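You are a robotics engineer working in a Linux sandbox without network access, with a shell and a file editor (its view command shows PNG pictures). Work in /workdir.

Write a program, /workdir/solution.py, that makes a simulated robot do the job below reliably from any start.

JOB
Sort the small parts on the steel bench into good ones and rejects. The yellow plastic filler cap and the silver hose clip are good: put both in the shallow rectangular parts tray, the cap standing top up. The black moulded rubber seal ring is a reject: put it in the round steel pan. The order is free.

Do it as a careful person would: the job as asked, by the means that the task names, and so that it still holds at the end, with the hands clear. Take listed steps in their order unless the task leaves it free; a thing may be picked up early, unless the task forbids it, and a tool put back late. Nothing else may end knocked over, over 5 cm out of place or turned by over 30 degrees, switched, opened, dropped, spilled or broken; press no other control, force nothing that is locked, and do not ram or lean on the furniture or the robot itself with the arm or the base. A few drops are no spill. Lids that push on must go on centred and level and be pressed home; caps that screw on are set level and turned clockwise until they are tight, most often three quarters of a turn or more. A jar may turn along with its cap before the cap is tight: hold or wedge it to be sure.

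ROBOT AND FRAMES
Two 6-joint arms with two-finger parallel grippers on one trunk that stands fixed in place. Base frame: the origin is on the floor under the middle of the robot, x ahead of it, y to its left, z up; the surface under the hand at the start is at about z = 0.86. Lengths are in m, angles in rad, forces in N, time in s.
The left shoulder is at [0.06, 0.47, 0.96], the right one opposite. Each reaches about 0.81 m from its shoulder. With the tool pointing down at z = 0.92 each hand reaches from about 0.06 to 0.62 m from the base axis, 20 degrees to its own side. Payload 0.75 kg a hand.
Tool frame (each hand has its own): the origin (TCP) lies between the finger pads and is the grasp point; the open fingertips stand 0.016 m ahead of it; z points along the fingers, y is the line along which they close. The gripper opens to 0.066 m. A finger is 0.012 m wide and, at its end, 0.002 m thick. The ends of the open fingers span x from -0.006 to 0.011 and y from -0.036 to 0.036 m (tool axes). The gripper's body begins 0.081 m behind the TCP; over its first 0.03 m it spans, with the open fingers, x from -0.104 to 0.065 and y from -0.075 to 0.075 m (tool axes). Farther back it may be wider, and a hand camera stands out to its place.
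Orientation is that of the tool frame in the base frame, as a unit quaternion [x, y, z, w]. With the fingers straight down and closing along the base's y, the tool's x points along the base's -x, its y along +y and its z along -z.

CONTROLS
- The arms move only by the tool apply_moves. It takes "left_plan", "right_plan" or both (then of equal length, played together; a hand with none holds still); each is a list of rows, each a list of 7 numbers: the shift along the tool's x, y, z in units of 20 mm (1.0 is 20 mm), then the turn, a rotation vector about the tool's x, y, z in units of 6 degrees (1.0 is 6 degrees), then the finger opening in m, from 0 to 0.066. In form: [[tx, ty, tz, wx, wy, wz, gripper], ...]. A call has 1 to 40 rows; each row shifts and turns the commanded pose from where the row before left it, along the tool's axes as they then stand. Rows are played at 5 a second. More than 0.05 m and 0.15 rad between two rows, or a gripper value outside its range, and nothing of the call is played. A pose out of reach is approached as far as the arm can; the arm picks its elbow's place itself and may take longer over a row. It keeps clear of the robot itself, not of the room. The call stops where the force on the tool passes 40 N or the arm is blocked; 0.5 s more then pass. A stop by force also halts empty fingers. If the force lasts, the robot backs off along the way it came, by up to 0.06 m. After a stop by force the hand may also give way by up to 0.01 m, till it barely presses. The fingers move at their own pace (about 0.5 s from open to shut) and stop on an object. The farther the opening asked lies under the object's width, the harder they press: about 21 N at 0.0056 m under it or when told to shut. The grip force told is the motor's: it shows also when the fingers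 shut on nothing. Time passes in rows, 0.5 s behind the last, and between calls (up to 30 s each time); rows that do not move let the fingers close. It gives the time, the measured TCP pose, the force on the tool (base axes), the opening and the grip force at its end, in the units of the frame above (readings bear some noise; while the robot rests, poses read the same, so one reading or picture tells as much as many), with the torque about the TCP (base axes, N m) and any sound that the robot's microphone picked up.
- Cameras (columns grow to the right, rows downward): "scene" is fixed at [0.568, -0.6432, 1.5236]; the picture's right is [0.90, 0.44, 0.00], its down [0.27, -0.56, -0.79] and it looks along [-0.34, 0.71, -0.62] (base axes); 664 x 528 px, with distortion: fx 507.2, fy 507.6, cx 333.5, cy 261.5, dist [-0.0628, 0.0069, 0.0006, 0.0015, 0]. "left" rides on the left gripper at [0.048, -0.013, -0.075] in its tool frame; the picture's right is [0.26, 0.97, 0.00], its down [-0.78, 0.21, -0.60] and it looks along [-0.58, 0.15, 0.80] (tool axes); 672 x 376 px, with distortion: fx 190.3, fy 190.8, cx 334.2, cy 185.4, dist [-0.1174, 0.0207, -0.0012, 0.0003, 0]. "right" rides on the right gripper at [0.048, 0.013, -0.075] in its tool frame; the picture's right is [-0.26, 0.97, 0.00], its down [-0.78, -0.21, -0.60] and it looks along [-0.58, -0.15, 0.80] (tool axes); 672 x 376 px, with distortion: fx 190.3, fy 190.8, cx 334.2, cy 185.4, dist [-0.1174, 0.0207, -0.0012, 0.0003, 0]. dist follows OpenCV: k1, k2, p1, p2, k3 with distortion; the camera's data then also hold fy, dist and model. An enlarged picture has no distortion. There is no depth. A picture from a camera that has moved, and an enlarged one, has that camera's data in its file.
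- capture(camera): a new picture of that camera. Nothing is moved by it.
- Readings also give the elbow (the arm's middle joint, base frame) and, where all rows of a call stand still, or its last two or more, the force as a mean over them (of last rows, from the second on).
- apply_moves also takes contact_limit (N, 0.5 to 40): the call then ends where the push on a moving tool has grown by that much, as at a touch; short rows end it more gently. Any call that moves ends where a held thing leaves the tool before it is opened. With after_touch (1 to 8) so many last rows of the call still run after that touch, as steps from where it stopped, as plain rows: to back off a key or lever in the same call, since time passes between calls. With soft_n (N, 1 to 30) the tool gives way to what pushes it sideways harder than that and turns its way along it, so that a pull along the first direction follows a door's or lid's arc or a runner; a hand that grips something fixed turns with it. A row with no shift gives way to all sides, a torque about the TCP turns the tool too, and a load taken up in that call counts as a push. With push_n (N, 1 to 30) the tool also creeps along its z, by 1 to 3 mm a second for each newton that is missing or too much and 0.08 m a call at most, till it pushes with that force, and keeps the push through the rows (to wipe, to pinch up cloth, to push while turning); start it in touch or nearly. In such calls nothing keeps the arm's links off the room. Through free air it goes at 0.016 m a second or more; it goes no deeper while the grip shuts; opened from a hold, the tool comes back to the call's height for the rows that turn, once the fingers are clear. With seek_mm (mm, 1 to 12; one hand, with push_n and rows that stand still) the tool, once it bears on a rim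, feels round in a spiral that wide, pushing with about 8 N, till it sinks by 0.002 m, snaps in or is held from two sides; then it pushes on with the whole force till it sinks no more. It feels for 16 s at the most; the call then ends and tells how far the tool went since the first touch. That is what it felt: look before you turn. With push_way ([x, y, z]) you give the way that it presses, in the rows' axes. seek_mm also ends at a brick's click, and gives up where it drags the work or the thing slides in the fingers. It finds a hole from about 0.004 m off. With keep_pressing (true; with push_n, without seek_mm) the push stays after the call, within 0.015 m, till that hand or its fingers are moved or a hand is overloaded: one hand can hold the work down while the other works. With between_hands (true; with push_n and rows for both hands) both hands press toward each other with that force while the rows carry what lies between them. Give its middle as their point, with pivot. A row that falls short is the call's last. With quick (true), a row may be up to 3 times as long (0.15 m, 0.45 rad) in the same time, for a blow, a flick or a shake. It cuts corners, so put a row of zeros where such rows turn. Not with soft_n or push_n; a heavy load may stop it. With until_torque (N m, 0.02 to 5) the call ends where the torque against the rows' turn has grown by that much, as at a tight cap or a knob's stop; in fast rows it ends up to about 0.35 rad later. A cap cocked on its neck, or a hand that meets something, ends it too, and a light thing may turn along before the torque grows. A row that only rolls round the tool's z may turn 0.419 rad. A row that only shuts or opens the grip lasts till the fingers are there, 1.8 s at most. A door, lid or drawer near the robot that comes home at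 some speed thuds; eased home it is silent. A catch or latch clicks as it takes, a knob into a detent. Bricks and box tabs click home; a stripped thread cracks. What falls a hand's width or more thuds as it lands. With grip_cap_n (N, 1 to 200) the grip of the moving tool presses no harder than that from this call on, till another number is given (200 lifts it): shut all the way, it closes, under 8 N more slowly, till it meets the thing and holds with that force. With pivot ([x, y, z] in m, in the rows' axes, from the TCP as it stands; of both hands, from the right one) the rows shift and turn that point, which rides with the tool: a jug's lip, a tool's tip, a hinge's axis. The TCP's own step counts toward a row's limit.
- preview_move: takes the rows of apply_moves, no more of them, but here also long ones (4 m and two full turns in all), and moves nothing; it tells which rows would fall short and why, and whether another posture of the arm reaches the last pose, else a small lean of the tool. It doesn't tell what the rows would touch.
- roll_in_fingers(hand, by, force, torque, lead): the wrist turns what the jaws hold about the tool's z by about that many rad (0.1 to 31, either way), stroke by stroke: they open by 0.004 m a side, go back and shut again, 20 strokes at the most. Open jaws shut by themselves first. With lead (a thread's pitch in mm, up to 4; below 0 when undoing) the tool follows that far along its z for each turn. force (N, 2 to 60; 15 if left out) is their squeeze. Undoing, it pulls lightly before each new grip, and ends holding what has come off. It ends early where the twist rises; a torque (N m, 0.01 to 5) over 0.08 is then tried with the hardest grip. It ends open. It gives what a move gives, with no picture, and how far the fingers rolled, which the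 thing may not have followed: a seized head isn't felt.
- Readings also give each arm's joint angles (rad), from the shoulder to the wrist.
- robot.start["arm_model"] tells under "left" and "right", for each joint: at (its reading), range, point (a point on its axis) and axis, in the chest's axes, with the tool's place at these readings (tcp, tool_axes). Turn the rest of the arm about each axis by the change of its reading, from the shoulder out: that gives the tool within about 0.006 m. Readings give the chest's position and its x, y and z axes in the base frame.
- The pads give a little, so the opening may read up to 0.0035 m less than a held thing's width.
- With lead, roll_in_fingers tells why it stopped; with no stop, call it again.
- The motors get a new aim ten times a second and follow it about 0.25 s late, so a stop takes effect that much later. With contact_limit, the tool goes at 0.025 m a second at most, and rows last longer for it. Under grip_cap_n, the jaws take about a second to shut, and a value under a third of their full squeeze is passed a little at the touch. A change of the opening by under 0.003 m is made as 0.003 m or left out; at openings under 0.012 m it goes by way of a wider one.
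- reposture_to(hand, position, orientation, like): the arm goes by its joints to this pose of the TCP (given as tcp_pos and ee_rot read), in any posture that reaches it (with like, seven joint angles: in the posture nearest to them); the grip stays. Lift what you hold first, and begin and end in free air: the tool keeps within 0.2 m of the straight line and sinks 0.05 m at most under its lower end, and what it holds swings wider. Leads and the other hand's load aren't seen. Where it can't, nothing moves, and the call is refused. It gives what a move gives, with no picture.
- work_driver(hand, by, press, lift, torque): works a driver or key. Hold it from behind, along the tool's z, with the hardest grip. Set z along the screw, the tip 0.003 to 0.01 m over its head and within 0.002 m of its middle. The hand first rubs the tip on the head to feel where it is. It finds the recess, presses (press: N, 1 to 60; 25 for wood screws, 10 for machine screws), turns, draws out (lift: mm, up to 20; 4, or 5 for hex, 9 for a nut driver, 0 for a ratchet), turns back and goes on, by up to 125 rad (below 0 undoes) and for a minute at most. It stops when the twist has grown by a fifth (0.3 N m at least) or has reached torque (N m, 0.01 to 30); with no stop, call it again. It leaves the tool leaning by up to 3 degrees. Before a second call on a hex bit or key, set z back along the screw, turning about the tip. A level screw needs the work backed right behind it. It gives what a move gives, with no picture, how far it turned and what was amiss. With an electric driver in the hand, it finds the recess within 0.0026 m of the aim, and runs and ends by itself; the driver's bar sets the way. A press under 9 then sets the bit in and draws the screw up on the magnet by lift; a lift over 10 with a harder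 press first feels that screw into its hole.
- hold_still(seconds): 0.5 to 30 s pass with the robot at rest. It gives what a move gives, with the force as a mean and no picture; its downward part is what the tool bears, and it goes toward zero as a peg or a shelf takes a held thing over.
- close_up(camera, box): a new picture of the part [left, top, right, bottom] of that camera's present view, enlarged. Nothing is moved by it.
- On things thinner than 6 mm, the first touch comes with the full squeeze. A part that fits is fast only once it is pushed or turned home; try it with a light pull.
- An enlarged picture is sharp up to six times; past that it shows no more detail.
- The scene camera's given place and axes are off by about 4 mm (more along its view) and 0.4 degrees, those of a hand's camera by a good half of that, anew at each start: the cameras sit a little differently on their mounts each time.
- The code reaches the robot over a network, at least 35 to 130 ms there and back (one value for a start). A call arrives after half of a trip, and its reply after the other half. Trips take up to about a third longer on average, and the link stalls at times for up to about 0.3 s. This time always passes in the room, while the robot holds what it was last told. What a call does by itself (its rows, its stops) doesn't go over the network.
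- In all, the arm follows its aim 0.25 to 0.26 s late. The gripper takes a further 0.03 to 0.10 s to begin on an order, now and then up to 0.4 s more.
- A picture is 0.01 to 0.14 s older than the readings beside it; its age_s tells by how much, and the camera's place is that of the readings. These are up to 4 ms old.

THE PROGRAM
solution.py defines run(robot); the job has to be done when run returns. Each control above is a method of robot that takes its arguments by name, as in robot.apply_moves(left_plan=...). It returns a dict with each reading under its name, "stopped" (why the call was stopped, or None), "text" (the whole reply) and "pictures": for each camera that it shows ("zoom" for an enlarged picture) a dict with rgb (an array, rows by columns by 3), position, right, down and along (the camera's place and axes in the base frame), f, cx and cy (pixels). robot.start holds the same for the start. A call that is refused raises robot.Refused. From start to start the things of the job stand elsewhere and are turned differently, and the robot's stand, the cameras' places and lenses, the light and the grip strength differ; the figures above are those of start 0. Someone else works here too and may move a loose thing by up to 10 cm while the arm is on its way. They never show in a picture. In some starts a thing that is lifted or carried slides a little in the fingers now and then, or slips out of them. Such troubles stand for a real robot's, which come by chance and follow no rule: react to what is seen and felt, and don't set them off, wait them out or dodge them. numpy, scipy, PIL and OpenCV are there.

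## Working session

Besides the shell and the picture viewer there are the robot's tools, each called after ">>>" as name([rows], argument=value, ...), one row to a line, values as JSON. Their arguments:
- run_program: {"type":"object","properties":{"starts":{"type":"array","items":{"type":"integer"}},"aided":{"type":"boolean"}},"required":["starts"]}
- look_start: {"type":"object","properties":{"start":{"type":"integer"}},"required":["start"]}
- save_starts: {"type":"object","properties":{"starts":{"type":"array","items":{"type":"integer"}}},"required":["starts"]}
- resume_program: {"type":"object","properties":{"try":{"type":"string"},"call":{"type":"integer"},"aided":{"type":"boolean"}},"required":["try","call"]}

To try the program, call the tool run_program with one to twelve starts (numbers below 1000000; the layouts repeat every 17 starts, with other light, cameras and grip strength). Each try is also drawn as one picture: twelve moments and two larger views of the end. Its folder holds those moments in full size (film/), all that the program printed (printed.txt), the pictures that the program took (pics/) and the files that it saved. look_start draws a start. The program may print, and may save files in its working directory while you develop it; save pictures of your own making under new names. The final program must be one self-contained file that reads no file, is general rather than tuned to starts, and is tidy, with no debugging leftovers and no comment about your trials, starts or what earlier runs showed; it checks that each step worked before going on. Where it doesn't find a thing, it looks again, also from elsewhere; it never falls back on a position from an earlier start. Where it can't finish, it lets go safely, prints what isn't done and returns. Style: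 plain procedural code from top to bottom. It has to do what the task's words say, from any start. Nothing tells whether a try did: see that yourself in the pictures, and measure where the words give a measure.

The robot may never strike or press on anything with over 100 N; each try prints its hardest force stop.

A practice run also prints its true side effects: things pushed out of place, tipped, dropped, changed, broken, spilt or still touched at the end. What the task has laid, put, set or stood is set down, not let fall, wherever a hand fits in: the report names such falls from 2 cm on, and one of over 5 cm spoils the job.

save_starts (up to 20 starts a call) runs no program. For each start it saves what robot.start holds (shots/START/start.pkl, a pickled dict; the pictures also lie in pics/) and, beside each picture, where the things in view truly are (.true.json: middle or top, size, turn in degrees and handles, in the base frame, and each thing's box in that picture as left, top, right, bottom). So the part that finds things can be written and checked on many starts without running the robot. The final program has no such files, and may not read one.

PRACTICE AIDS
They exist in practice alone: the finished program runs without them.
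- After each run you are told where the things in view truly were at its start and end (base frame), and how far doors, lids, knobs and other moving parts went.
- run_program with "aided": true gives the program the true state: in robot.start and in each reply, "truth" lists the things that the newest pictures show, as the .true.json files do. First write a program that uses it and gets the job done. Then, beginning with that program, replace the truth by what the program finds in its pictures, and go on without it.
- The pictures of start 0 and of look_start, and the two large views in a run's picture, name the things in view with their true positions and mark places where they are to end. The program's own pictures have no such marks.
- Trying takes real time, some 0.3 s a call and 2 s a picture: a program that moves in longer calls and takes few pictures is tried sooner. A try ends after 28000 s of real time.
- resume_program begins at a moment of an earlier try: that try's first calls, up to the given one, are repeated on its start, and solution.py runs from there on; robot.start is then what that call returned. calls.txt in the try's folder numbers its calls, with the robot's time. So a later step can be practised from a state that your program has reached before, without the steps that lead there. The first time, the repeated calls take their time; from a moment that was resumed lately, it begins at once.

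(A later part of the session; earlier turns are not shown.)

```bash
cd /workdir/dev; cat p2_see.py
```

```text
# ---------------------------------------------------------------- seeing

def project(picture, points):
    d = points - picture["position"]
    depth = np.maximum(d @ picture["along"], 0.005)
    x, y = d @ picture["right"] / depth, d @ picture["down"] / depth
    if "dist" in picture:
        k1, k2, p1, p2, k3 = picture["dist"]
        r2 = x * x + y * y
        gain = 1 + r2 * (k1 + r2 * (k2 + r2 * k3))
        x, y = x * gain + 2 * p1 * x * y + p2 * (r2 + 2 * x * x), y * gain + p1 * (r2 + 2 * y * y) + 2 * p2 * x * y
    return np.stack([picture["f"] * x + picture["cx"], picture.get("fy", picture["f"]) * y + picture["cy"]], -1)


def pixel_size(picture, point):
    return np.linalg.norm(point - picture["position"]) / picture["f"]


def shade(picture, name, blur):
    """The picture in the one channel that shows this thing best: yellowness, greenness or brightness."""
    rgb = cv2.GaussianBlur(picture["rgb"].astype(np.float32), (0, 0), max(blur, 0.5)) + 8
    r, g, b = rgb.transpose(2, 0, 1)
    if name == "cap":
        return 2 * (np.minimum(r, 1.15 * g) - b) / rgb.max(2)
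    if name == "sponge":
        return 2 * (g - np.maximum(r, b)) / rgb.max(2)
    return np.log(rgb.mean(2))


def sample(picture, image, points):
    """The image's values at a two-dimensional array of points, NaN outside the picture."""
    uv = np.clip(project(picture, points), -9, 9999).astype(np.float32)
    return cv2.remap(image, uv[..., 0], uv[..., 1], cv2.INTER_LINEAR, borderValue=np.nan)


def edge_points(size, height):
    """Points round a circle or rectangle and their outward normals."""
    if np.isscalar(size):
        return size * circle(72) + [0, 0, height], circle(72)
    points, normals = [], []
    for k in range(4):
        out, half = size[k % 2], size[1 - k % 2] - 0.006
        for s in np.linspace(-half, half, int(half / 0.003)):
            normals.append(heading(k * np.pi / 2))
            points.append(out * normals[-1] + s * heading((k + 1) * np.pi / 2) + [0, 0, height])
    return np.array(points), np.array(normals)


def candidates(picture, name, centre, half, count, apart):
    """[x, y, z, yaw, score] of the places in a window of a level surface where the thing's edges match best."""
    size = np.max(EDGES[name][0][0])
    cell = max(size / 45, 0.5 * pixel_size(picture, centre), 0.0006)
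    pad = int(1.25 * size / cell) + 2
    xs, ys = [c + cell * np.arange(-int(h / cell) - pad, int(h / cell) + pad + 1) for c, h in zip(centre, half)]
    image = shade(picture, name, 0.5 * cell / pixel_size(picture, centre))
    fields = []
    for _, height, _, _ in EDGES[name]:
        grid = np.stack(np.broadcast_arrays(xs[None], ys[:, None], centre[2] + height), -1)
        gy, gx = np.nan_to_num(np.gradient(sample(picture, image, grid)))
        field = cv2.GaussianBlur(np.dstack([gx * gx - gy * gy, 2 * gx * gy, gx * gx + gy * gy]), (0, 0), 1.0)
        fields.append(field[..., :2] / (field[..., 2:] + 0.025 ** 2))
    best, best_yaw = np.full(fields[0].shape[:2], -9.0), np.zeros(fields[0].shape[:2])
    for yaw in np.radians(np.arange(0, 180, 3)) if name in HALF_SIDES else [0.0]:
        axes = Rotation.from_euler("z", yaw).as_matrix()
        score = 0
        for field, (outline, height, side, _) in zip(fields, EDGES[name]):
            points, normals = (v @ axes.T for v in edge_points(outline, height))
            shown = side * (normals @ (picture["position"] - centre)) >= 0
            cols, rows = np.round(points[shown, :2] / cell).astype(int).T + pad
            nx, ny = normals[shown, :2].T
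            for k, weights in enumerate([nx * nx - ny * ny, 2 * nx * ny]):
                kernel = np.zeros((2 * pad + 1, 2 * pad + 1), np.float32)
                np.add.at(kernel, (rows, cols), weights / len(points))
                score = score + cv2.filter2D(field[..., k], -1, kernel)
        best_yaw[score > best] = yaw
        best = np.maximum(best, score)
    best, best_yaw, xs, ys = best[pad:-pad, pad:-pad], best_yaw[pad:-pad, pad:-pad], xs[pad:-pad], ys[pad:-pad]
    found = []
    for _ in range(count):
        row, col = np.unravel_index(best.argmax(), best.shape)
        found.append(np.array([xs[col], ys[row], centre[2], best_yaw[row, col], best[row, col]]))
        best[np.hypot(xs[None] - xs[col], ys[:, None] - ys[row]) < apart] = -9
    return found


def edge_strength(picture, image, points, normals, offsets, width, sign):
    """For each point and each offset along its normal: how strong an edge or bright line crosses there."""
    def at(distance):
        return sample(picture, image, points[:, None] + normals[:, None] * (offsets + distance)[None, :, None])
    step = at(-width) - at(width)
    if sign:
        return np.nan_to_num(sign * step)
    return np.nan_to_num(np.maximum(np.abs(step), 2 * (at(0) - np.maximum(at(2 * width), at(-2 * width)))))


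def fit(picture, name, guess, loose):
    """Draws the thing's edges onto those in the picture; if loose, its height and tilt may change too."""
    centre, axes = guess[:3].copy(), Rotation.from_euler("z", guess[3]).as_matrix()
    pixel = pixel_size(picture, centre)
    width = max(0.0006, 0.9 * pixel)
    image = shade(picture, name, 0.5 * width / pixel)
    stiffness = np.diag(np.array([0.01, 0.01, *([0.008, 0.06, 0.06] if loose else [1e-5] * 3), 0.1]) ** -2)
    total = np.zeros(6)
    for span in (4, 4, 3, 3, 2, 2, 1.5, 1.5):
        offsets = np.linspace(-span, span, 25) * width
        rows, misses, weights, proofs = [], [], [], []
        for outline, height, side, sign in EDGES[name]:
            points, normals = (v @ axes.T for v in edge_points(outline, height))
            points += centre
            shown = side * np.sum(normals * (picture["position"] - points), 1) >= 0
            if not shown.any():
                continue
            points, normals = points[shown], normals[shown]
            along = np.cross(axes[:, 2], normals)
            strength = edge_strength(picture, image, points, normals, offsets, width, sign)
            peak = strength.argmax(1)
            seen = points + normals * offsets[peak, None]
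            across = np.cross(picture["position"] - seen, along)
            across /= np.linalg.norm(across, axis=1, keepdims=True)
            rows.append(np.hstack([across, np.cross(points - centre, across)]))
            misses.append(np.sum(across * (seen - points), 1))
            weights.append(np.clip(strength.max(1) / 0.12, 0, 1) * (peak > 0) * (peak < len(offsets) - 1))
            lengthwise = np.abs(edge_strength(picture, image, seen, along, np.zeros(1), width, 1)[:, 0])
            proofs.append(np.clip((strength.max(1) - 1.5 * lengthwise) / (0.2 if sign else 0.08), 0, 1) * (weights[-1] > 0))
        rows, misses, weights = np.vstack(rows), np.concatenate(misses), np.concatenate(weights)
        change = np.zeros(6)
        for _ in range(4):
            trust = weights / (1 + ((misses - rows @ change) / (0.3 * span * width)) ** 2) / (2 * width) ** 2
            change = np.linalg.solve(rows.T @ (rows * trust[:, None]) + stiffness, rows.T @ (trust * misses) - stiffness @ total)
        total += change
        centre += change[:3]
        axes = Rotation.from_rotvec(change[3:]).as_matrix() @ axes
    return dict(thing=np.array([*centre, np.arctan2(axes[1, 0], axes[0, 0])]), up=axes[:, 2], picture=picture,
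                proof=(proofs[0].mean() + np.concatenate(proofs).mean()) / 2, ps=[p.mean() for p in proofs])


def best_fit(picture, name, centre, half, loose):
    levels = np.linspace(-0.012, 0.012, 7) if loose else [0.0]
    apart = np.max(EDGES[name][0][0]) / 8
    guesses = [guess for level in levels for guess in candidates(picture, name, centre + [0, 0, level], (half, half), 4, apart)]
    guesses.sort(key=lambda guess: -guess[4])
    return max((fit(picture, name, guess, loose) for guess in guesses[:4]), key=lambda match: match["proof"])


def bar_turn(picture, name, part):
    """The direction in which the part's six-sided bar lies from its centre, and how clearly it shows."""
    distance, height, half = BARS[name]
    width = max(0.0005, 0.9 * pixel_size(picture, part[:3]))
    image = shade(picture, None, 0.5 * width / pixel_size(picture, part[:3]))
    corners = np.radians([0, 60, 120] if distance else [0, 60, 120, 180])
    yaws = np.radians(np.arange(0, 360, 3))
    scores = []
    for yaw in yaws:
        out, line = heading(yaw), np.linspace(-0.85, 0.85, 12)[:, None] * half * heading(yaw + np.pi / 2)
        points = np.vstack([part[:3] + line + out * (distance + 0.0053 * np.cos(c)) + [0, 0, height + 0.0053 * np.sin(c)]
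                            for c in corners])
        step = edge_strength(picture, image, points, np.tile(out, (len(points), 1)), np.linspace(-1.5, 1.5, 7) * width, width, 1)
        scores.append(np.abs(np.clip(step / 0.12, -1, 1).reshape(len(corners), 12, -1).mean(1)).max(1).mean())
    scores = (np.roll(scores, 1) + scores + np.roll(scores, -1)) / 3
    return yaws[scores.argmax()], scores.max()


def capture(robot, camera):
    return robot.capture(camera=camera)["pictures"][camera]


def enlarge(robot, camera, overview, name, centre, margin):
    """A close-up of the thing's surroundings, or the overview itself where these lie outside it."""
    ring = centre + (np.linalg.norm(EDGES[name][0][0]) + margin) * circle(12)
    uv = project(overview, np.vstack([ring, ring + [0, 0, HEIGHT[name]]]))
    corner = np.array(overview["rgb"].shape[1::-1]) - 1
    first, last = np.clip(uv.min(0), 0, corner), np.clip(uv.max(0), 0, corner)
    if (last - first).min() < 16:
        return overview
    return robot.close_up(camera=camera, box=[int(v) for v in (*first, *last)])["pictures"]["zoom"]


def find(robot, camera, name, centre, half, known, overview):
    """Tries the likeliest places of a window in close-ups; gives the match that shows the thing best, or None."""
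    best = None
    margin = np.max(EDGES[name][0][0]) / 4 + 0.006
    for guess in candidates(overview, name, centre, half, 5 if name == "clip" else 2, margin + 0.01):
        if any(outside_by(other, known[other], guess) < 0 for other in known if other in GOAL):
            continue
        picture = enlarge(robot, camera, overview, name, guess[:3], margin + 0.012)
        match = best_fit(picture, name, guess[:3], margin, camera != "scene")
        trace("cand", camera=camera, name=name, guess=guess, match=match)
        if match["proof"] > (best["proof"] if best else LEAST_PROOF[name]):
            best = match
        if match["proof"] > SURE_PROOF:
            break
    if best and name == "clip":
        best["thing"][3] = bar_turn(best["picture"], name, best["thing"])[0]
    return best


def new_place(robot, vessel, thing):
    """Where the vessel stands if the scene camera shows it better elsewhere than where it stood, else None."""
    overview = capture(robot, "scene")
    old = fit(overview, vessel, thing, False)
    guesses = candidates(overview, vessel, thing[:3], (0.12, 0.12), 6, 0.015)
    new = max((fit(overview, vessel, guess, False) for guess in guesses), key=lambda match: match["proof"])
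    trace("look", camera="scene", name=vessel, guess=thing, match=old)
    trace("look", camera="scene", name=vessel, guess=thing, match=new)
    if new["proof"] > max(old["proof"] + 0.1, 0.35):
        return new["thing"]
    return None


def look(robot, hand, name, centre, half):
    """The match of a thing that should lie near this point under the hand, or None."""
    picture = capture(robot, hand)
    if name in GOAL:
        picture = enlarge(robot, hand, picture, name, centre, half)
    match = best_fit(picture, name, centre, half, True)
    trace("look", camera=hand, name=name, guess=centre, match=match)
    return match if match["proof"] > LEAST_PROOF[name] else None
```

```bash
cd /workdir/dev; cat p3_plan.py p4_move.py
```

```text
# ---------------------------------------------------------------- planning

def grips(name, part, yaw):
    """The ways to hold a part at this yaw: shift of its centre along the tool's y, gripped width, cost."""
    if name == "cap":
        return [(0.0, 0.046, 0.0)]
    if name == "seal":
        return [(0.030, 0.012, 0.0), (-0.030, 0.012, 0.0)]
    across = np.sin(part[3] - yaw)
    if abs(across) < 0.5:
        return [(0.0, 0.035, 2 * across ** 2)]
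    if abs(across) > 0.97:
        return [(-0.005 * np.sign(across), 0.046, 0.7)]
    return []


def crowding(room, wanted):
    return 3 * np.clip(1 - room / wanted, 0, None) ** 2 + 1e4 * np.clip(0.002 - room, 0, None)


def strain(hand, tcp, axes, rise):
    reach = stretch(hand, tcp + [0, 0, rise], axes)
    return np.where(reach < ARM_REACH, np.clip((reach - 0.55) / 0.035, 0, None) ** 2, np.inf)


def best_grips(name, things, hand, lean):
    """For this hand and lean, the best yaw for each way to hold the part."""
    part, others = things[name], without(things, name)
    best = {}
    for turn in np.radians(np.arange(-100, 101, 10)):
        yaw = azimuth(hand, part) + turn
        axes = tool_axes(yaw, lean)
        for shift, width, cost in grips(name, part, yaw):
            tcp = tcp_for(name, part[:3], axes, shift)
            gap = min(width + 0.021, FULL_GAP)
            room = clearance(tcp + gripper_points(gap) @ axes.T, others)
            cost += 4 * lean ** 2 + 0.25 * turn ** 2 + crowding(room, 0.02) + strain(hand, tcp, axes, 0.06)
            if cost < best.get(shift, {"cost": np.inf})["cost"]:
                best[shift] = dict(name=name, hand=hand, lean=lean, yaw=yaw, shift=shift, width=width, gap=gap, cost=cost)
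    return list(best.values())


def spots_in(goal, things):
    """A grid of places on the floor of the tray or pan, or on the part of the bench that both hands reach."""
    if goal == "bench":
        centre, yaw, half, step = np.array([0.36, 0.0, BENCH]), 0.0, (0.06, 0.12), 0.02
    else:
        centre, yaw, step = things[goal][:3] + [0, 0, FLOOR_THICKNESS], things[goal][3], 0.01
        half = HALF_SIDES[goal] - 0.04 if goal in HALF_SIDES else (0.02, 0.02)
    along, across = np.meshgrid(*[np.arange(-h, h + 0.001, step) for h in half])
    return centre + along.reshape(-1, 1) * heading(yaw) + across.reshape(-1, 1) * heading(yaw + np.pi / 2)


def place_costs(grip, goal, things):
    """For each spot of the goal: the cost of setting the part down there from this grip, and the best yaw."""
    name, hand = grip["name"], grip["hand"]
    spots, others = spots_in(goal, things), without(things, name)
    part_room = clearance(spots[:, None] + circle(16) * (0.028 if name == "clip" else RADIUS[name]), others)
    shape = gripper_points(grip["width"] + 0.012)
    costs, yaws = np.full(len(spots), np.inf), np.zeros(len(spots))
    for turn in np.radians(np.arange(-90, 91, 15)):
        yaw = azimuth(hand, spots.mean(0)) + turn
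        axes = tool_axes(yaw, grip["lean"])
        tcps = tcp_for(name, spots, axes, grip["shift"])
        cost = 0.25 * turn ** 2 + strain(hand, tcps, axes, 0.02)
        able = np.isfinite(cost)
        room = np.minimum(part_room[able], clearance(tcps[able, None] + shape @ axes.T, others))
        cost[able] += crowding(room - 0.006, 0.022)
        yaws[cost < costs] = yaw
        costs = np.minimum(costs, cost)
    if goal == "bench":
        costs += 300 * spots[:, 1] ** 2
        for vessel in set(GOAL.values()) & set(things):
            costs[outside_by(vessel, things[vessel], spots) < 0] = np.inf
    return costs, yaws


def plan(name, goal, things, bias, leave_room):
    """The cheapest grip that both takes the part and sets it down in the goal, or None."""
    views = {hand: shifted(things, bias[hand]) for hand in SHOULDER}
    options = [grip for hand in SHOULDER for lean in np.radians(np.arange(0, 46, 5))
               for grip in best_grips(name, views[hand], hand, lean)]
    if not options:
        return None
    costs = np.array([grip["cost"] + place_costs(grip, goal, views[grip["hand"]])[0] for grip in options])
    reserve = 0.0
    if leave_room:
        spots = spots_in(goal, things)
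        apart = np.linalg.norm(spots[:, None] - spots, axis=-1) > 0.075
        reserve = np.minimum(np.where(apart, costs.min(0), np.inf).min(1), 100)
    option, spot = np.unravel_index((costs + reserve).argmin(), costs.shape)
    if np.isinf(costs[option, spot]):
        return None
    return dict(options[option], goal=goal, reserve=reserve, total=costs[option, spot])


def next_job(todo, things, bias):
    """The plan for the part that is easiest now; one that no hand can bring all the way goes by the bench."""
    jobs = []
    for name in todo:
        if name not in things or GOAL[name] not in things:
            continue
        job = plan(name, GOAL[name], things, bias, sum(GOAL[other] == GOAL[name] for other in todo) > 1)
        if job is None or job["total"] > 60:
            relay = plan(name, "bench", things, bias, False)
            if relay and (job is None or relay["total"] + 60 < job["total"]):
                job = dict(relay, total=relay["total"] + 60)
        if job:
            jobs.append(job)
    return min(jobs, key=lambda job: job["total"], default=None)


def best_place(job, things):
    """The spot in the goal and the hand's stance there, or None where it is out of reach."""
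    costs, yaws = place_costs(job, job["goal"], things)
    index = (costs + job["reserve"]).argmin()
    if np.isinf(costs[index]):
        return None
    spot = spots_in(job["goal"], things)[index]
    return spot, stance_for(job, spot, yaws[index])


def carry_height(job, start, end, things):
    """How far above the two stances the part and the gripper pass clear of everything between them."""
    ring = circle(12) * (RADIUS[job["name"]] + 0.03)
    points = []
    for stance in np.linspace(start, end, 40):
        axes = tool_axes(*stance[3:])
        foot = stance[:3] - tcp_for(job["name"], np.zeros(3), axes, job["shift"])
        points += [foot + ring, stance[:3] + gripper_points(job["width"]) @ axes.T]
    points, others = np.vstack(points), without(things, job["name"])
    for height in np.arange(0.03, 0.1, 0.005):
        if clearance(points + [0, 0, height], others) > 0.024:
            break
    return height


# ---------------------------------------------------------------- moving

def pose_of(now, hand):
    return np.array(now[hand + "_tcp_pos"]), Rotation.from_quat(now[hand + "_ee_rot"]).as_matrix()


def stance_of(now, hand):
    tcp, axes = pose_of(now, hand)
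    outward = azimuth(hand, tcp)
    yaw = outward + wrap(np.arctan2(-axes[0, 1], axes[1, 1]) - outward)
    return np.array([*tcp, yaw, np.arctan2(axes[:, 2] @ heading(yaw), -axes[2, 2])])


def gap_of(now, hand):
    return float(np.clip(now[hand + "_finger_gap"], 0, FULL_GAP))


def within_reach(hand, stance):
    """The stance, drawn toward the shoulder as far as the arm needs."""
    stance, axes = np.array(stance, float), tool_axes(*stance[3:])
    back = heading(azimuth(hand, stance[:3] - WRIST_TO_TCP * axes[:, 2]))
    for _ in range(150):
        if stretch(hand, stance[:3], axes) < ARM_REACH:
            break
        stance[:3] -= 0.002 * back
    return stance


def go(robot, now, hand, stance, gap, step):
    """Plays the way from where the hand is read to be to the stance; false if the robot stopped it."""
    here, axes = pose_of(now, hand)
    start = stance_of(now, hand)
    count = int(np.ceil(max(np.linalg.norm(stance[:3] - here) / step, np.linalg.norm(stance[3:] - start[3:]) / 0.1, 1)))
    rows = []
    for between in np.linspace(start, stance, count + 1)[1:]:
        there, next_axes = within_reach(hand, between)[:3], tool_axes(*between[3:])
        shift, turn = axes.T @ (there - here), Rotation.from_matrix(axes.T @ next_axes).as_rotvec()
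        pieces = int(max(np.linalg.norm(shift) / 0.048, np.linalg.norm(turn) / 0.145)) + 1
        rows += [[*(shift / pieces / 0.02).tolist(), *(np.degrees(turn) / pieces / 6).tolist(), float(gap)]] * pieces
        here, axes = there, next_axes
    for first in range(0, len(rows), 40):
        now.update(robot.apply_moves(**{hand + "_plan": rows[first:first + 40]}))
        if now["stopped"]:
            return False
    return True


def move(robot, now, hand, stance, gap, tolerance=0.012, step=0.025):
    """Goes to the stance and makes up for what the soft joints fall short; true if the hand got there."""
    stance = within_reach(hand, stance)
    stops = 0
    for _ in range(5):
        stops += not go(robot, now, hand, stance, gap, step)
        off = stance_of(now, hand) - stance
        miss = np.linalg.norm(off[:3]) + 0.05 * np.linalg.norm(off[3:])
        if miss < tolerance or stops > 2:
            break
    return miss < tolerance + 0.01


def set_gap(robot, now, hand, gap):
    now.update(robot.apply_moves(**{hand + "_plan": [[0, 0, 0, 0, 0, 0, float(min(gap, FULL_GAP))]] * 3}))


def rise(robot, now, hand, level, gap):
    """Lifts the hand straight up to the level, slowly at first."""
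    stance = stance_of(now, hand)
    for height, step in ((min(0.04, level - stance[2]), 0.012), (level - stance[2], 0.025)):
        if stance_of(now, hand)[2] < stance[2] + height - 0.006:
            move(robot, now, hand, raised(stance, height), gap, step=step)


def touch_down(robot, now, hand, stance, gap):
    """Lowers the hand onto the stance till it no longer follows; gives how far above it that is."""
    lag = 0.0
    for _ in range(36):
        here = stance_of(now, hand)
        step = 0.003 if lag else np.clip(0.6 * (here[2] - stance[2] - 0.002), 0.003, 0.015)
        aim = here + 0.7 * (within_reach(hand, raised(stance, here[2] - step - stance[2])) - here)
        aim[2] = here[2] - step
        stopped = not go(robot, now, hand, aim, gap, 0.008)
        above = stance_of(now, hand)[2] - stance[2]
        sunk = here[2] - stance[2] - above
        pressing = now[hand + "_wrist_force"][2] > 16
        if stopped and (lag or gap_of(now, hand) < 0.003):
            break
        lag = lag + step - sunk if sunk < 0.3 * step and not stopped else 0.0
        if lag > (0.0045 if above < 0.006 or pressing else 0.016):
            go(robot, now, hand, raised(stance_of(now, hand), 0.8 * lag), gap, 0.008)
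            break
        if above < -0.025:
            break
    return above


def park(robot, now, hand):
    """Takes the empty hand up and to its own side, out of the scene camera's view of the bench."""
    side = np.sign(SHOULDER[hand][1])
    stance = np.array([0.26, 0.53 * side, 1.12, 0.3 * side, 0.0])
    if np.linalg.norm(stance_of(now, hand)[:3] - stance[:3]) > 0.04:
        rise(robot, now, hand, 0.975, gap_of(now, hand))
        move(robot, now, hand, stance, FULL_GAP, 0.03, 0.035)
```

```bash
cd /workdir/dev; cat p5_job.py; cat devtail.py truthlib.py
```

```text
# ---------------------------------------------------------------- the job

def search_by_hand(robot, now, name, things):
    """Looks for a thing from above with the hand cameras: first in the vessels, then over the bench."""
    places = [things[vessel][:3] for vessel in ("pan", "tray") if vessel in things and name in GOAL]
    places += [np.array([x, y, BENCH]) for y in (0.36, 0.12, -0.12, -0.36) for x in (0.32, 0.5)]
    hand = None
    for place in places:
        nearer = "left" if place[1] > 0 else "right"
        if hand not in (None, nearer):
            park(robot, now, hand)
        hand = nearer
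        stance = np.array([*place[:2], 1.06, azimuth(hand, place), 0.0])
        move(robot, now, hand, raised(stance, 0.0, 0.02), FULL_GAP, 0.03, 0.035)
        match = find(robot, hand, name, place, (0.13, 0.15), things, capture(robot, hand))
        if match:
            break
    park(robot, now, hand)
    return match and match["thing"] - [0, 0, match["thing"][2] - BENCH, 0]


def survey(robot, now, earlier, placed):
    """Where the things are now, with both hands out of the way."""
    for hand in SHOULDER:
        park(robot, now, hand)
    overview = capture(robot, "scene")
    things = {}
    for name in EDGES:
        windows = [BENCH_FRONT if name in GOAL else WHOLE_BENCH]
        if name in GOAL and "tray" in things:
            inside = things["tray"][:3] + [0, 0, FLOOR_THICKNESS], (0.12, 0.12)
            windows.insert(0 if name in placed and GOAL[name] == "tray" else 1, inside)
        match = next(filter(None, (find(robot, "scene", name, *window, things, overview) for window in windows)), None)
        if match:
            things[name] = match["thing"]
        elif name in placed or name in earlier and name not in GOAL:
            things[name] = placed.get(name, earlier.get(name))
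    for name in ("pan", "tray", *GOAL):
        if name not in things:
            thing = search_by_hand(robot, now, name, things)
            if thing is not None:
                things[name] = thing
    for name in GOAL:
        if lies_in(things, name, "tray") or lies_in(things, name, "pan"):
            things[name][2] = BENCH + FLOOR_THICKNESS
    return things


def holds(now, job):
    least, most = HELD_GAP[job["name"]]
    return least < gap_of(now, job["hand"]) < most


def pick_up(robot, now, job, things, bias):
    """Homes in on the part with the hand's camera and grips it; false if it isn't there or isn't held."""
    name, hand, gap = job["name"], job["hand"], job["gap"]
    foot = things[name][:3] + bias[hand]
    if not move(robot, now, hand, view_stance(stance_for(job, foot, job["yaw"])), gap, 0.012, 0.03):
        return False
    match = look(robot, hand, name, foot, 0.035)
    if not match:
        return False
    bias[hand] = match["thing"][:3] - things[name][:3]
    stance = stance_for(job, match["thing"], job["yaw"])
    if np.linalg.norm(match["thing"][:2] - foot[:2]) > 0.022 or np.linalg.norm(within_reach(hand, stance) - stance) > 0.003:
        return False
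    if not move(robot, now, hand, raised(stance, HEIGHT[name] + 0.012), gap, 0.007, 0.02):
        return False
    match = look(robot, hand, name, match["thing"][:3], 0.012)
    if not match:
        return False
    bias[hand] = match["thing"][:3] - things[name][:3]
    above = touch_down(robot, now, hand, stance_for(job, match["thing"], job["yaw"]), gap)
    trace("touch", above=above)
    if above > 0.007:
        return False
    set_gap(robot, now, hand, 0.0)
    trace("grip", gap=gap_of(now, hand))
    return holds(now, job)


def carry(robot, now, job, stance, things):
    """Lifts the part and brings it over the stance; false if it didn't get there."""
    hand, start = job["hand"], stance_of(now, job["hand"])
    start[2] = stance[2]
    above = raised(stance, carry_height(job, start, stance, things))
    rise(robot, now, hand, above[2], 0.0)
    return holds(now, job) and move(robot, now, hand, above, 0.0, 0.009, 0.02) and holds(now, job)


def let_go(robot, now, hand):
    gap = min(gap_of(now, hand) + 0.014, FULL_GAP)
    set_gap(robot, now, hand, gap)
    rise(robot, now, hand, BENCH + 0.016 + VIEW_HEIGHT, gap)


def bring_over(robot, now, job, things, bias):
    """Carries the part over its goal, following that if it has been moved; gives the spot and stance, or None."""
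    hand, goal = job["hand"], job["goal"]
    for check in ("scene", "scene", hand, None):
        seen = shifted(things, bias[hand])
        place = best_place(job, seen)
        if not place or not carry(robot, now, job, place[1], seen):
            return None
        if check == "scene" and goal != "bench":
            moved = new_place(robot, goal, things[goal])
            if moved is not None:
                shift = [*(moved - things[goal])[:2], 0]
                things.update(shifted({name: things[name] for name in GOAL if lies_in(things, name, goal)}, shift))
                things[goal] = moved
                continue
        if check is None or goal != "pan":
            return place
        match = look(robot, hand, goal, seen[goal][:3], 0.04)
        if not match:
            return place
        bias[hand] = match["thing"][:3] - things[goal][:3]
        seen = shifted(things, bias[hand])
        place = best_place(job, seen)
        return place if place and carry(robot, now, job, place[1], seen) else None


def put_down(robot, now, job, things, bias):
    """Sets the held part down in its goal and gives the spot; where that fails, it goes back where it lay."""
    name, hand = job["name"], job["hand"]
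    origin = stance_of(now, hand)
    place = bring_over(robot, now, job, things, bias)
    if place:
        above = touch_down(robot, now, hand, place[1], 0.0)
        trace("set", above=above, gap=gap_of(now, hand))
        if above < 0.016 and holds(now, job):
            let_go(robot, now, hand)
            move(robot, now, hand, view_stance(place[1]), FULL_GAP, 0.015)
            return place[0]
    trace("failed", held=holds(now, job))
    if holds(now, job) and carry(robot, now, job, origin, shifted(things, bias[hand])):
        touch_down(robot, now, hand, origin, 0.0)
    let_go(robot, now, hand)
    return None


def run(robot):
    now = dict(robot.start)
    bias = {hand: np.zeros(3) for hand in SHOULDER}
    things, placed, set_down = {}, {}, set()
    for remaining in range(ROUNDS, -1, -1):
        things = survey(robot, now, things, placed)
        todo = [name for name in GOAL if name not in set_down or not lies_in(things, name, GOAL[name])]
        trace("survey", things=things)
        job = next_job(todo, things, bias) if remaining else None
        if job is None:
            break
        trace("job", job=job)
        name, hand = job["name"], job["hand"]
        placed.pop(name, None)
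        set_down.discard(name)
        if not pick_up(robot, now, job, things, bias):
            trace("nopick")
            let_go(robot, now, hand)
            continue
        spot = put_down(robot, now, job, things, bias)
        if spot is not None:
            set_down.add(name)
            match = look(robot, hand, name, spot, 0.025)
            if match:
                placed[name] = match["thing"] - [*bias[hand], 0]
    for name in todo:
        print(f"Not done: the {name} is not set down in the {GOAL[name]}.")
    if not todo:
        print("Done: the cap and the clip are in the tray, the seal is in the pan.")


import pickle as _pk
_LOG=[];_TR=[];_S={'T':{},'raw':[],'t':0,'now':{}}
def trace(tag,**k):
    T={a:b.copy() for a,b in _S['T'].items()}
    _LOG.append(dict(tag=tag,T=T,raw=_S['raw'],t=_S['t'],now=dict(_S['now']),**{a:(dict((c,d.copy() if hasattr(d,'copy') else d) for c,d in b.items()) if isinstance(b,dict) else b) for a,b in k.items()}))
    r=lambda v:np.round(np.asarray(v)*1000).astype(int).tolist()
    if tag in('cand','look'):
        m=k['match'];n=k['name'];s=f"{k['camera']} {n} p={m['proof']:.2f} at {r(m['thing'][:3])} d={r(m['thing'][:3]-k['guess'][:3])} tilt {np.degrees(np.arccos(min(1,m['up'][2]))):.0f}"
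        if n in T:s+=f" true-err {r(m['thing'][:3]-T[n][:3])}"
    elif tag=='survey':s=' '.join(f"{n}{r(t[:2])}"+(f"e{r(t[:2]-T[n][:2])}" if n in T else '')+(f"y{np.degrees(wrap(t[3]-T[n][3])):.0f}" if n=='clip' and n in T else '') for n,t in k['things'].items())
    elif tag=='job':j=k['job'];s=f"{j['name']}->{j['goal']} {j['hand']} lean {np.degrees(j['lean']):.0f} yaw {np.degrees(j['yaw']):.0f} shift {j['shift']} cost {j['cost']:.1f} total {j['total']:.1f}"
    else:s=' '.join(f"{a}={round(b*1000,1) if isinstance(b,float) else b}" for a,b in k.items())
    _TR.append(f"@{_S['t']} {tag.upper()} {s}")
class _Spy:
    def __init__(s,r):s.r=r;s.start=r.start;s.Refused=r.Refused;from_truth(r.start.get('truth',[]),_S['T'])
    def __getattr__(s,a):
        def f(**k):
            o=getattr(s.r,a)(**k)
            if 't' in o:_S['t']=o['t']
            if a in('capture','close_up'):
                if 'truth' in o:from_truth(o['truth'],_S['T']);_S['raw']=o['truth']
                if a=='capture':_LOG.append(dict(tag='capture',camera=k['camera'],pic=o['pictures'][k['camera']],T={x:y.copy() for x,y in _S['T'].items()},raw=_S['raw'],t=_S['t'],now=dict(_S['now'])))
            elif a=='apply_moves':
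                _S['now']={x:y for x,y in o.items() if x.endswith(('tcp_pos','ee_rot','gap'))}
                h='left' if 'left_plan' in k else 'right'
                _TR.append(f"    {o['t']} {h} n={len(k[h+'_plan'])} {o[h+'_tcp_pos']} gap {o[h+'_finger_gap']} F {o[h+'_wrist_force']} {'STOP '+str(o['stopped']) if o['stopped'] else ''} {'SHORT' if 'out of reach' in o['text'] else ''}")
            return o
        return f
_run=run
def run(robot):
    try:_run(_Spy(robot))
    finally:
        _pk.dump(_LOG,open('log.pkl','wb'));open('trace.txt','w').write('\n'.join(_TR)+'\n')
import json
NAMES={'oil filler cap':'cap','36 mm hose clip':'clip','72 mm oil seal':'seal','drip pan':'pan','parts tray':'tray','sponge':'sponge'}
def from_truth(lst,T=None):
    T={} if T is None else T
    for t in lst:
        k=NAMES.get(t['name'])
        if k and 'centre' in t:
            if k=='sponge':
                c=np.array(t['corners']);d=c[2]-c[1];T[k]=np.array([*t['centre'][:2],0.86,np.arctan2(d[1],d[0])]);continue
            a=np.radians(t['yaw']);T[k]=np.array([*t['centre'][:2],t['foot_top_z'][0],a])
            if k=='clip':T[k][:2]-=0.005*np.array([np.cos(a),np.sin(a)])
    return T
def start_truth(s):
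    T={}
    for c in('scene','left','right'):from_truth(json.load(open(f'/workdir/shots/{s}/pics/000_{c}.true.json'))['things'],T)
    T.setdefault('tray',T['cap']+[0.19,0,0,0])
    T.setdefault('sponge',np.array([T['tray'][0],T['tray'][1]-0.17,0.86,0]))
    return T
```

View /workdir/start0/pics/000_scene.png

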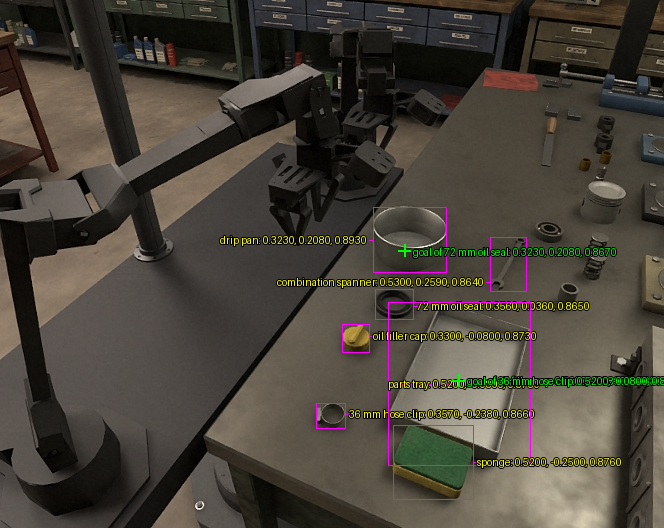

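```bash
cd /workdir/dev; cat ov.py rep.py x_lean.py t_plan2.py t_bar.py; ls /workdir /workdir/runs /workdir/shots; cat /workdir/shots/0/pics/000_scene.true.json | head -120
```

```text
from M import *
import sys,pickle,glob
def draw(m,n):
    pic=m['picture'];p=m['thing'];up=m['up']
    im=np.clip(255*(pic['rgb'][...,::-1]/255.)**0.75,0,255).astype(np.uint8).copy()
    A=Rotation.align_vectors([up],[[0,0,1]])[0].as_matrix()@Rotation.from_euler('z',p[3]).as_matrix()
    for o,h,side,sg in EDGES[n]:
        P,N=(v@A.T for v in edge_points(o,h));P=P+p[:3];ok=side*np.sum(N*(pic['position']-P),1)>=0
        for q in project(pic,P[ok])[::3]:cv2.circle(im,tuple(np.round(np.clip(q,-99,9999)).astype(int)),1,(0,0,255),-1)
    return im
def mont(ims,c,out='/tmp/a.png',W=400,labels=None):
    ims=[cv2.resize(i,None,fx=W/i.shape[1],fy=W/i.shape[1],interpolation=cv2.INTER_AREA) for i in ims];h=max(i.shape[0] for i in ims)
    M=np.zeros((h*((len(ims)+c-1)//c),W*c,3),np.uint8)
    for k,i in enumerate(ims):
        if labels:cv2.putText(i,labels[k],(4,14),0,0.45,(0,255,255),1)
        M[h*(k//c):h*(k//c)+i.shape[0],W*(k%c):W*(k%c)+i.shape[1]]=i[:,:W]
    cv2.imwrite(out,M)
def load(s):return pickle.load(open(sorted(glob.glob(f'/workdir/runs/*_start{s}/log.pkl') if '_' not in str(s) else [f'/workdir/runs/{s}/log.pkl'])[-1],'rb'))
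if __name__=='__main__':
  # cols W start:t:name[:k]   or start:t:capture[:k]
  ims=[];lab=[]
  for a in sys.argv[3:]:
    s,t,n,*k=a.split(':');L=load(s);k=int(k[0]) if k else -1
    if n=='capture':e=[e for e in L if e['tag']=='capture' and abs(e['t']-float(t))<0.06][k];ims.append(e['pic']['rgb'][...,::-1].copy());lab.append(a)
    else:e=[e for e in L if e.get('name')==n and abs(e['t']-float(t))<0.06][k];ims.append(draw(e['match'],n));lab.append(a+' %.2f'%e['match']['proof'])
  mont(ims,int(sys.argv[1]),W=int(sys.argv[2]),labels=lab)
import sys,re,glob
for d in sorted(glob.glob(f'/workdir/runs/{sys.argv[1]}*/trace.txt')):
    o=[];tg=None
    for l in open(d):
        w=l.split()
        if l.startswith('@'):
            if w[1]=='JOB':o.append(f"\n    {w[0]} {w[2]} {w[3][0]}{w[5]} c{w[-1]}")
            elif w[1]=='LOOK':o.append(f"{w[2][0] if w[2]=='scene' else ''}{w[4][3:]}"+('(%s)'%l.split('d=[')[1].split(']')[0].replace(' ','') if max(abs(int(x)) for x in l.split('d=[')[1].split(']')[0].split(','))>14 else ''))
            elif w[1] in('TOUCH','GRIP','SET','FAILED','NOPICK'):o.append(w[1][0]+''.join(x.split('=')[1][:5]+',' for x in w[2:])[:-1]);tg=float(w[0][1:]) if w[1]=='GRIP' else tg
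            elif w[1]=='SURVEY':
                miss=[n for n in('pan','tray','cap','clip','seal') if n+'[' not in l]
                bad=[m for m in re.findall(r'(\w+)\[[^]]*\]e\[(-?\d+), (-?\d+)\]',l) if max(abs(int(m[1])),abs(int(m[2])))>22]
                if miss or bad:o.append(f"SURVEY{miss}{bad}")
            elif w[1]=='CAND':
                if w[2]!='scene' and (not o or o[-1]!='hs'):o.append('hs')
            else:o.append(' '.join(w[1:]))
        elif 'STOP' in l:o.append(f"[{'LOST' if 'left the tool' in l else 'STOP'} t{w[0]} +{float(w[0])-(tg or 0):.0f}s z{w[5][:5]}]")
        elif 'SHORT' in l:o.append('short')
    print(d.split('/')[3],' '.join(o))

def _run(robot):
    now=dict(robot.start);h='right'
    for hh in SHOULDER:park(robot,now,hh)
    P=np.array([0.33,-0.22,BENCH])
    for lean in(0,-30,-40,-50,-60,40,50,60,70):
        yaw=azimuth(h,P) if lean<=0 else 0.2
        st=stance_for(dict(name='clip',lean=np.radians(lean),shift=0),P+([0,0,0] if lean<=0 else [0.06,0,0]),yaw)
        ok=move(robot,now,h,raised(st,0.09),0.03,0.01)
        a=touch_down(robot,now,h,st,0.03)
        print(lean,ok,'above %.1f'%(a*1000),'lean %.0f'%np.degrees(stance_of(now,h)[4]),now[h+'_joint angles'])
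        if lean in(-50,60):capture(robot,'scene')
        rise(robot,now,h,0.97,0.03)
from M import *
import time
for s in range(17):
    T=start_truth(s);bias={h:np.zeros(3) for h in SHOULDER};o=f'{s:2d}';t0=time.time()
    for r in range(4):
        todo=[n for n in GOAL if not lies_in(T,n,GOAL[n])]
        if not todo:break
        j=next_job(todo,T,bias);spot,st=best_place(j,T);s0=stance_for(j,T[j['name']],j['yaw']);ax=tool_axes(*st[3:])
        room=clearance(st[:3]+gripper_points(j['width']+0.012)@ax.T,without(T,j['name']))
        o+=f" | {j['name']} {j['hand'][0]} {np.degrees(j['lean']):2.0f} c{j['total']:4.1f} r{stretch(j['hand'],s0[:3],tool_axes(*s0[3:]))*1000:.0f}/{stretch(j['hand'],st[:3],ax)*1000:.0f} room{room*1000:3.0f} h{carry_height(j,s0,st,T)*1000:.0f}"
        T[j['name']]=np.array([*spot,T[j['name']][3]+st[3]-j['yaw']])
    print(o,'%.1fs'%(time.time()-t0))
from ov import *
seen=set();rows=[]
for f in sorted(glob.glob('/workdir/runs/007*/log.pkl')):
    for e in pickle.load(open(f,'rb')):
        if e['tag']=='cand' and e['name']=='clip' and e['camera']=='scene' and e['match']['proof']>0.45:
            m=e['match'];key=(f,tuple(np.round(m['thing'][:2]*50)))
            if key in seen:continue
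            seen.add(key);y,b=bar_turn(m['picture'],'clip',m['thing']);true=np.linalg.norm(m['thing'][:2]-e['T']['clip'][:2])<0.025
            rows.append((true,f"{f[-11:-8]} {np.round(m['thing'][:2],2)} p{m['proof']:.2f} b{b:.2f}"+(" dy%.0f"%np.degrees(wrap(y-e['T']['clip'][3])) if true else '')))
for t in(True,False):print(t,' | '.join(r for k,r in rows if k==t))
o=[]
for f in sorted(glob.glob('/workdir/runs/00[56]*/log.pkl')):
    for e in pickle.load(open(f,'rb')):
        if e['tag']=='szoom' and e['name']=='clip':
            m=best_fit(e['pic'],'clip',e['T']['clip'][:3],0.025,False);y,b=bar_turn(e['pic'],'clip',m['thing'])
            o.append(f"{'tray' if e['T']['clip'][2]>0.862 else ''} p{m['proof']:.2f} b{b:.2f} dy%.0f"%np.degrees(wrap(y-e['T']['clip'][3])))
print(' | '.join(o))
/workdir:
boxerr.py
dev
fit0.py
lib0.py
mont.py
pics
runs
shots
show_truth.py
solution.py
start0
v1.py
v2.py
v3.py
v4.py

/workdir/runs:
002_start0
003_start0
004_start11
005_start4
006_start102
006_start103
006_start104
006_start105
006_start107
006_start108
006_start109
006_start110
006_start111
007_start200
007_start201
007_start208
007_start211
008_start202
008_start203
008_start204
008_start205
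008_start206
008_start207
008_start209
008_start210
008_start212
008_start213
008_start214
008_start215
009_start206

/workdir/shots:
0
1
10
11
12
13
14
15
16
2
3
4
5
6
7
8
9
{"time_s": 0.0, "things": [{"name": "oil filler cap", "centre": [0.33, -0.08, 0.873], "size": [0.046, 0.046, 0.026], "yaw": -90.0, "tilt": 0, "foot_top_z": [0.86, 0.886], "box": [342, 324, 369, 352]}, {"name": "parts tray", "top": [0.52, -0.08, 0.863], "size": [0.24, 0.14], "yaw": -90.0}, {"name": "36 mm hose clip", "centre": [0.357, -0.238, 0.866], "size": [0.043, 0.033, 0.012], "yaw": -155.0, "tilt": 0, "foot_top_z": [0.86, 0.872], "box": [316, 403, 345, 428]}, {"name": "72 mm oil seal", "centre": [0.356, 0.036, 0.865], "size": [0.067, 0.067, 0.01], "yaw": -140.0, "tilt": 0, "foot_top_z": [0.86, 0.87], "box": [375, 289, 413, 319]}, {"name": "drip pan", "centre": [0.323, 0.208, 0.893], "size": [0.152, 0.148, 0.065], "yaw": -180.0, "tilt": 0, "foot_top_z": [0.86, 0.925], "box": [373, 207, 446, 272]}, {"name": "parts tray", "centre": [0.52, -0.08, 0.875], "size": [0.26, 0.16, 0.03], "yaw": -90.0, "tilt": 0, "foot_top_z": [0.86, 0.89], "box": [388, 302, 530, 465]}, {"name": "sponge", "centre": [0.52, -0.25, 0.876], "corners": [[0.565, -0.28, 0.889], [0.565, -0.22, 0.863], [0.475, -0.22, 0.863], [0.475, -0.28, 0.863]], "top_z": 0.892, "box": [393, 425, 473, 499]}, {"name": "combination spanner", "centre": [0.53, 0.259, 0.864], "size": [0.191, 0.026, 0.007], "yaw": -96.0, "tilt": 0, "foot_top_z": [0.86, 0.867], "box": [490, 237, 526, 291]}, {"name": "fitting bench bushes drawer", "centre": [0.342, 0.01, 0.721], "handles": [[0.184, 0.01, 0.722]], "moves": "slides", "axis": [-1.0, 0.0, 0.0], "now": 0.0, "shut_open": [0.0, 0.288]}]}
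```

```bash
cd /workdir/runs; grep -l "left the tool" */trace.txt */calls.txt 2>/dev/null; for f in $(grep -l "left the tool" 00[78]*/trace.txt); do echo == $f; grep -n -B7 -A1 "left the tool" $f | cut -c1-170; grep SURVEY $f | cut -c1-220; done
```

```text
007_start200/trace.txt
007_start211/trace.txt
008_start204/trace.txt
== 007_start200/trace.txt
81-    87.8 left n=1 [0.3148, 0.1975, 0.8761] gap 0.0329 F [-3.0, 1.4, 15.4]  
82-@87.8 TOUCH above=-1.0
83-    89.2 left n=3 [0.3198, 0.2019, 0.8759] gap 0.0084 F [5.5, 2.4, 14.1]  
84-@89.2 GRIP gap=8.4
85-    90.5 left n=4 [0.3116, 0.202, 0.8969] gap 0.0084 F [0.2, 0.0, -9.7]  
86-    91.5 left n=2 [0.3186, 0.2008, 0.9154] gap 0.0084 F [-0.4, -2.3, -8.7]  
87-    92.7 left n=3 [0.3207, 0.2028, 0.9701] gap 0.0084 F [0.1, -0.2, -7.8]  
88:    95.6 left n=9 [0.3691, 0.3602, 0.9744] gap 0.0 F [-0.4, 0.4, -0.5] STOP stopped in row 9 (left hand): the held thing left the tool; the commanded pose is now the m
89-@95.6 FAILED held=False
--
160-    164.9 left n=1 [0.2934, 0.1077, 0.8776] gap 0.066 F [-1.7, 7.5, 9.7]  
161-@164.9 TOUCH above=-1.1
162-    166.3 left n=3 [0.2924, 0.1066, 0.8775] gap 0.0459 F [-0.4, 4.0, 6.3]  
163-@166.3 GRIP gap=45.9
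164-    167.7 left n=4 [0.2886, 0.1082, 0.9001] gap 0.0459 F [-0.6, -0.8, -9.6]  
165-    168.7 left n=2 [0.2912, 0.1057, 0.9183] gap 0.0459 F [1.9, -2.0, -9.2]  
166-    169.5 left n=1 [0.2919, 0.1075, 0.9359] gap 0.0459 F [0.4, -1.3, -8.7]  
167:    172.0 left n=12 [0.4286, 0.0809, 0.9515] gap 0.0 F [3.7, -4.4, 3.1] STOP stopped in row 8 (left hand): the held thing left the tool; the commanded pose is now the
168-    173.6 left n=5 [0.5219, 0.0638, 0.9416] gap 0.0 F [-19.5, 14.2, -4.8]  
@3.3 SURVEY pan[345, 348]e[-9, -5] tray[506, 65]e[-14, -5] cap[322, 67]e[-8, -3] seal[282, 174]e[-8, -4] clip[386, 89]e[-10, -4]y-1
@58.1 SURVEY pan[345, 348]e[-9, -5] tray[506, 69]e[-14, -4] cap[284, 100]e[-7, -4] seal[282, 174]e[-8, -4] clip[497, 117]e[-10, -4]y-1
@152.8 SURVEY pan[345, 348]e[-9, -5] tray[506, 69]e[-14, -4] cap[284, 100]e[-7, -4] clip[497, 117]e[-10, -4]y-1
@235.4 SURVEY pan[343, 346]e[-11, -7] tray[506, 69]e[-14, -4] cap[376, 87]e[-9, -3] clip[497, 117]e[-10, -4]y-1
@328.9 SURVEY pan[345, 348]e[-9, -5] tray[511, 69]e[-9, -4] sponge[512, -103]e[-8, -3] cap[519, 56]e[-9, -4] clip[497, 117]e[-10, -4]y2
== 007_start211/trace.txt
40-    49.2 left n=1 [0.4754, 0.275, 0.9797] gap 0.0084 F [19.2, -9.6, 2.7]  
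41-    50.3 left n=2 [0.4765, 0.2763, 0.9694] gap 0.0084 F [13.7, -5.6, 4.1]  
42-    51.3 left n=2 [0.4756, 0.2764, 0.9624] gap 0.0084 F [5.8, -2.2, 5.8]  
43-    52.4 left n=2 [0.4761, 0.2748, 0.9515] gap 0.0084 F [3.0, -0.4, 6.1]  
44-    53.4 left n=2 [0.4775, 0.275, 0.9442] gap 0.0088 F [4.3, -1.3, 15.2]  
45-    54.4 left n=2 [0.4769, 0.2751, 0.931] gap 0.0108 F [3.7, 0.5, 15.2]  
46-    55.4 left n=2 [0.4734, 0.2766, 0.9072] gap 0.0094 F [3.9, -1.0, 6.6]  
47:    57.3 left n=2 [0.474, 0.2743, 0.895] gap 0.0 F [5.6, -1.5, 2.6] STOP stopped in row 2 (left hand): the held thing left the tool; the commanded pose is now the meas
48-    58.1 left n=1 [0.4749, 0.2738, 0.8949] gap 0.0 F [1.7, -1.8, 2.8]  
--
87-    101.2 right n=1 [0.4631, -0.1976, 0.8769] gap 0.056 F [4.3, 2.9, 10.6]  
88-    102.0 right n=1 [0.463, -0.1974, 0.8768] gap 0.0564 F [3.1, 4.1, 15.0]  
89-    103.0 right n=1 [0.4626, -0.1976, 0.8769] gap 0.0562 F [2.0, 1.2, 7.5]  
90-@103.0 TOUCH above=4.1
91-    104.5 right n=3 [0.4644, -0.2006, 0.8769] gap 0.0326 F [0.9, -3.5, 6.4]  
92-@104.5 GRIP gap=32.6
93-    105.9 right n=4 [0.4562, -0.2026, 0.8924] gap 0.0332 F [-0.2, -1.3, -10.7]  
94:    107.0 right n=3 [0.4562, -0.2019, 0.8953] gap 0.0 F [-4.3, -3.2, -0.8] STOP stopped in row 1 (right hand): the held thing left the tool; the commanded pose is now 
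95-    108.0 right n=2 [0.4594, -0.2024, 0.9014] gap 0.0 F [-0.3, 0.8, -8.5]  
@6.2 SURVEY pan[474, 282]e[10, 2] tray[629, -26]e[9, 4] sponge[626, -199]e[6, 1] cap[439, -26]e[9, 4] seal[438, 85]e[10, 3] clip[475, -188]e[10, 4]y-1
@72.9 SURVEY pan[504, 271]e[9, 1] tray[629, -26]e[9, 4] sponge[629, -193]e[9, 7] cap[439, -26]e[9, 4] seal[477, 256]e[7, 5] clip[475, -188]e[10, 4]y-1
@117.5 SURVEY pan[504, 271]e[9, 1] tray[629, -26]e[9, 4] sponge[626, -200]e[6, 0] cap[439, -26]e[9, 4] seal[477, 256]e[7, 5] clip[465, -196]e[10, 4]y-1
@173.6 SURVEY pan[504, 271]e[9, 1] tray[630, -26]e[10, 4] sponge[629, -193]e[9, 7] cap[439, -26]e[9, 4] seal[477, 256]e[7, 5] clip[617, -98]e[8, 4]y-1
@233.1 SURVEY pan[504, 271]e[9, 1] tray[629, -26]e[9, 4] sponge[629, -193]e[9, 7] cap[656, -38]e[6, 4] seal[477, 256]e[7, 5] clip[617, -98]e[8, 4]y-1
== 008_start204/trace.txt
132-    152.7 right n=1 [0.3315, -0.0743, 0.8786] gap 0.0652 F [-6.7, -6.6, 10.6]  
133-@152.7 TOUCH above=2.4
134-    154.1 right n=3 [0.3326, -0.0745, 0.8785] gap 0.0456 F [-3.4, -6.1, 8.6]  
135-@154.1 GRIP gap=45.6
136-    155.6 right n=4 [0.3292, -0.0781, 0.8914] gap 0.0456 F [0.5, 1.0, -10.1]  
137-    156.8 right n=3 [0.3318, -0.0748, 0.9193] gap 0.0456 F [-0.4, 1.3, -10.4]  
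138-    157.6 right n=1 [0.3329, -0.0733, 0.9341] gap 0.0456 F [0.0, 1.7, -9.9]  
139:    160.2 right n=10 [0.4792, -0.0667, 0.9563] gap 0.0 F [0.2, -1.0, -1.5] STOP stopped in row 8 (right hand): the held thing left the tool; the commanded pose is now
140-    161.4 right n=3 [0.5309, -0.0645, 0.9395] gap 0.0 F [-21.7, -16.5, -4.1]  
@6.2 SURVEY pan[324, 218]e[1, 10] tray[523, -72]e[3, 8] sponge[505, -254]e[-15, -4] cap[332, -71]e[2, 9] seal[358, 45]e[2, 9] clip[364, -227]e[3, 8]y-1
@64.2 SURVEY pan[324, 218]e[1, 10] tray[523, -71]e[3, 9] sponge[505, -254]e[-15, -4] cap[332, -71]e[2, 9] seal[358, 45]e[2, 9] clip[511, -121]e[2, 8]y1
@124.2 SURVEY pan[323, 220]e[1, 10] tray[523, -71]e[3, 9] sponge[524, -239]e[4, 11] cap[332, -71]e[2, 9] seal[343, 221]e[2, 12] clip[511, -121]e[2, 8]y1
@169.1 SURVEY pan[323, 220]e[1, 10] tray[523, -71]e[3, 9] sponge[505, -254]e[-15, -4] cap[336, -59]e[-5, 13] seal[343, 221]e[2, 12] clip[511, -121]e[2, 8]y1
@231.9 SURVEY pan[323, 219]e[1, 9] tray[523, -72]e[3, 8] sponge[505, -254]e[-15, -4] cap[536, -60]e[-3, 13] seal[343, 221]e[2, 12] clip[511, -122]e[2, 8]y1
```

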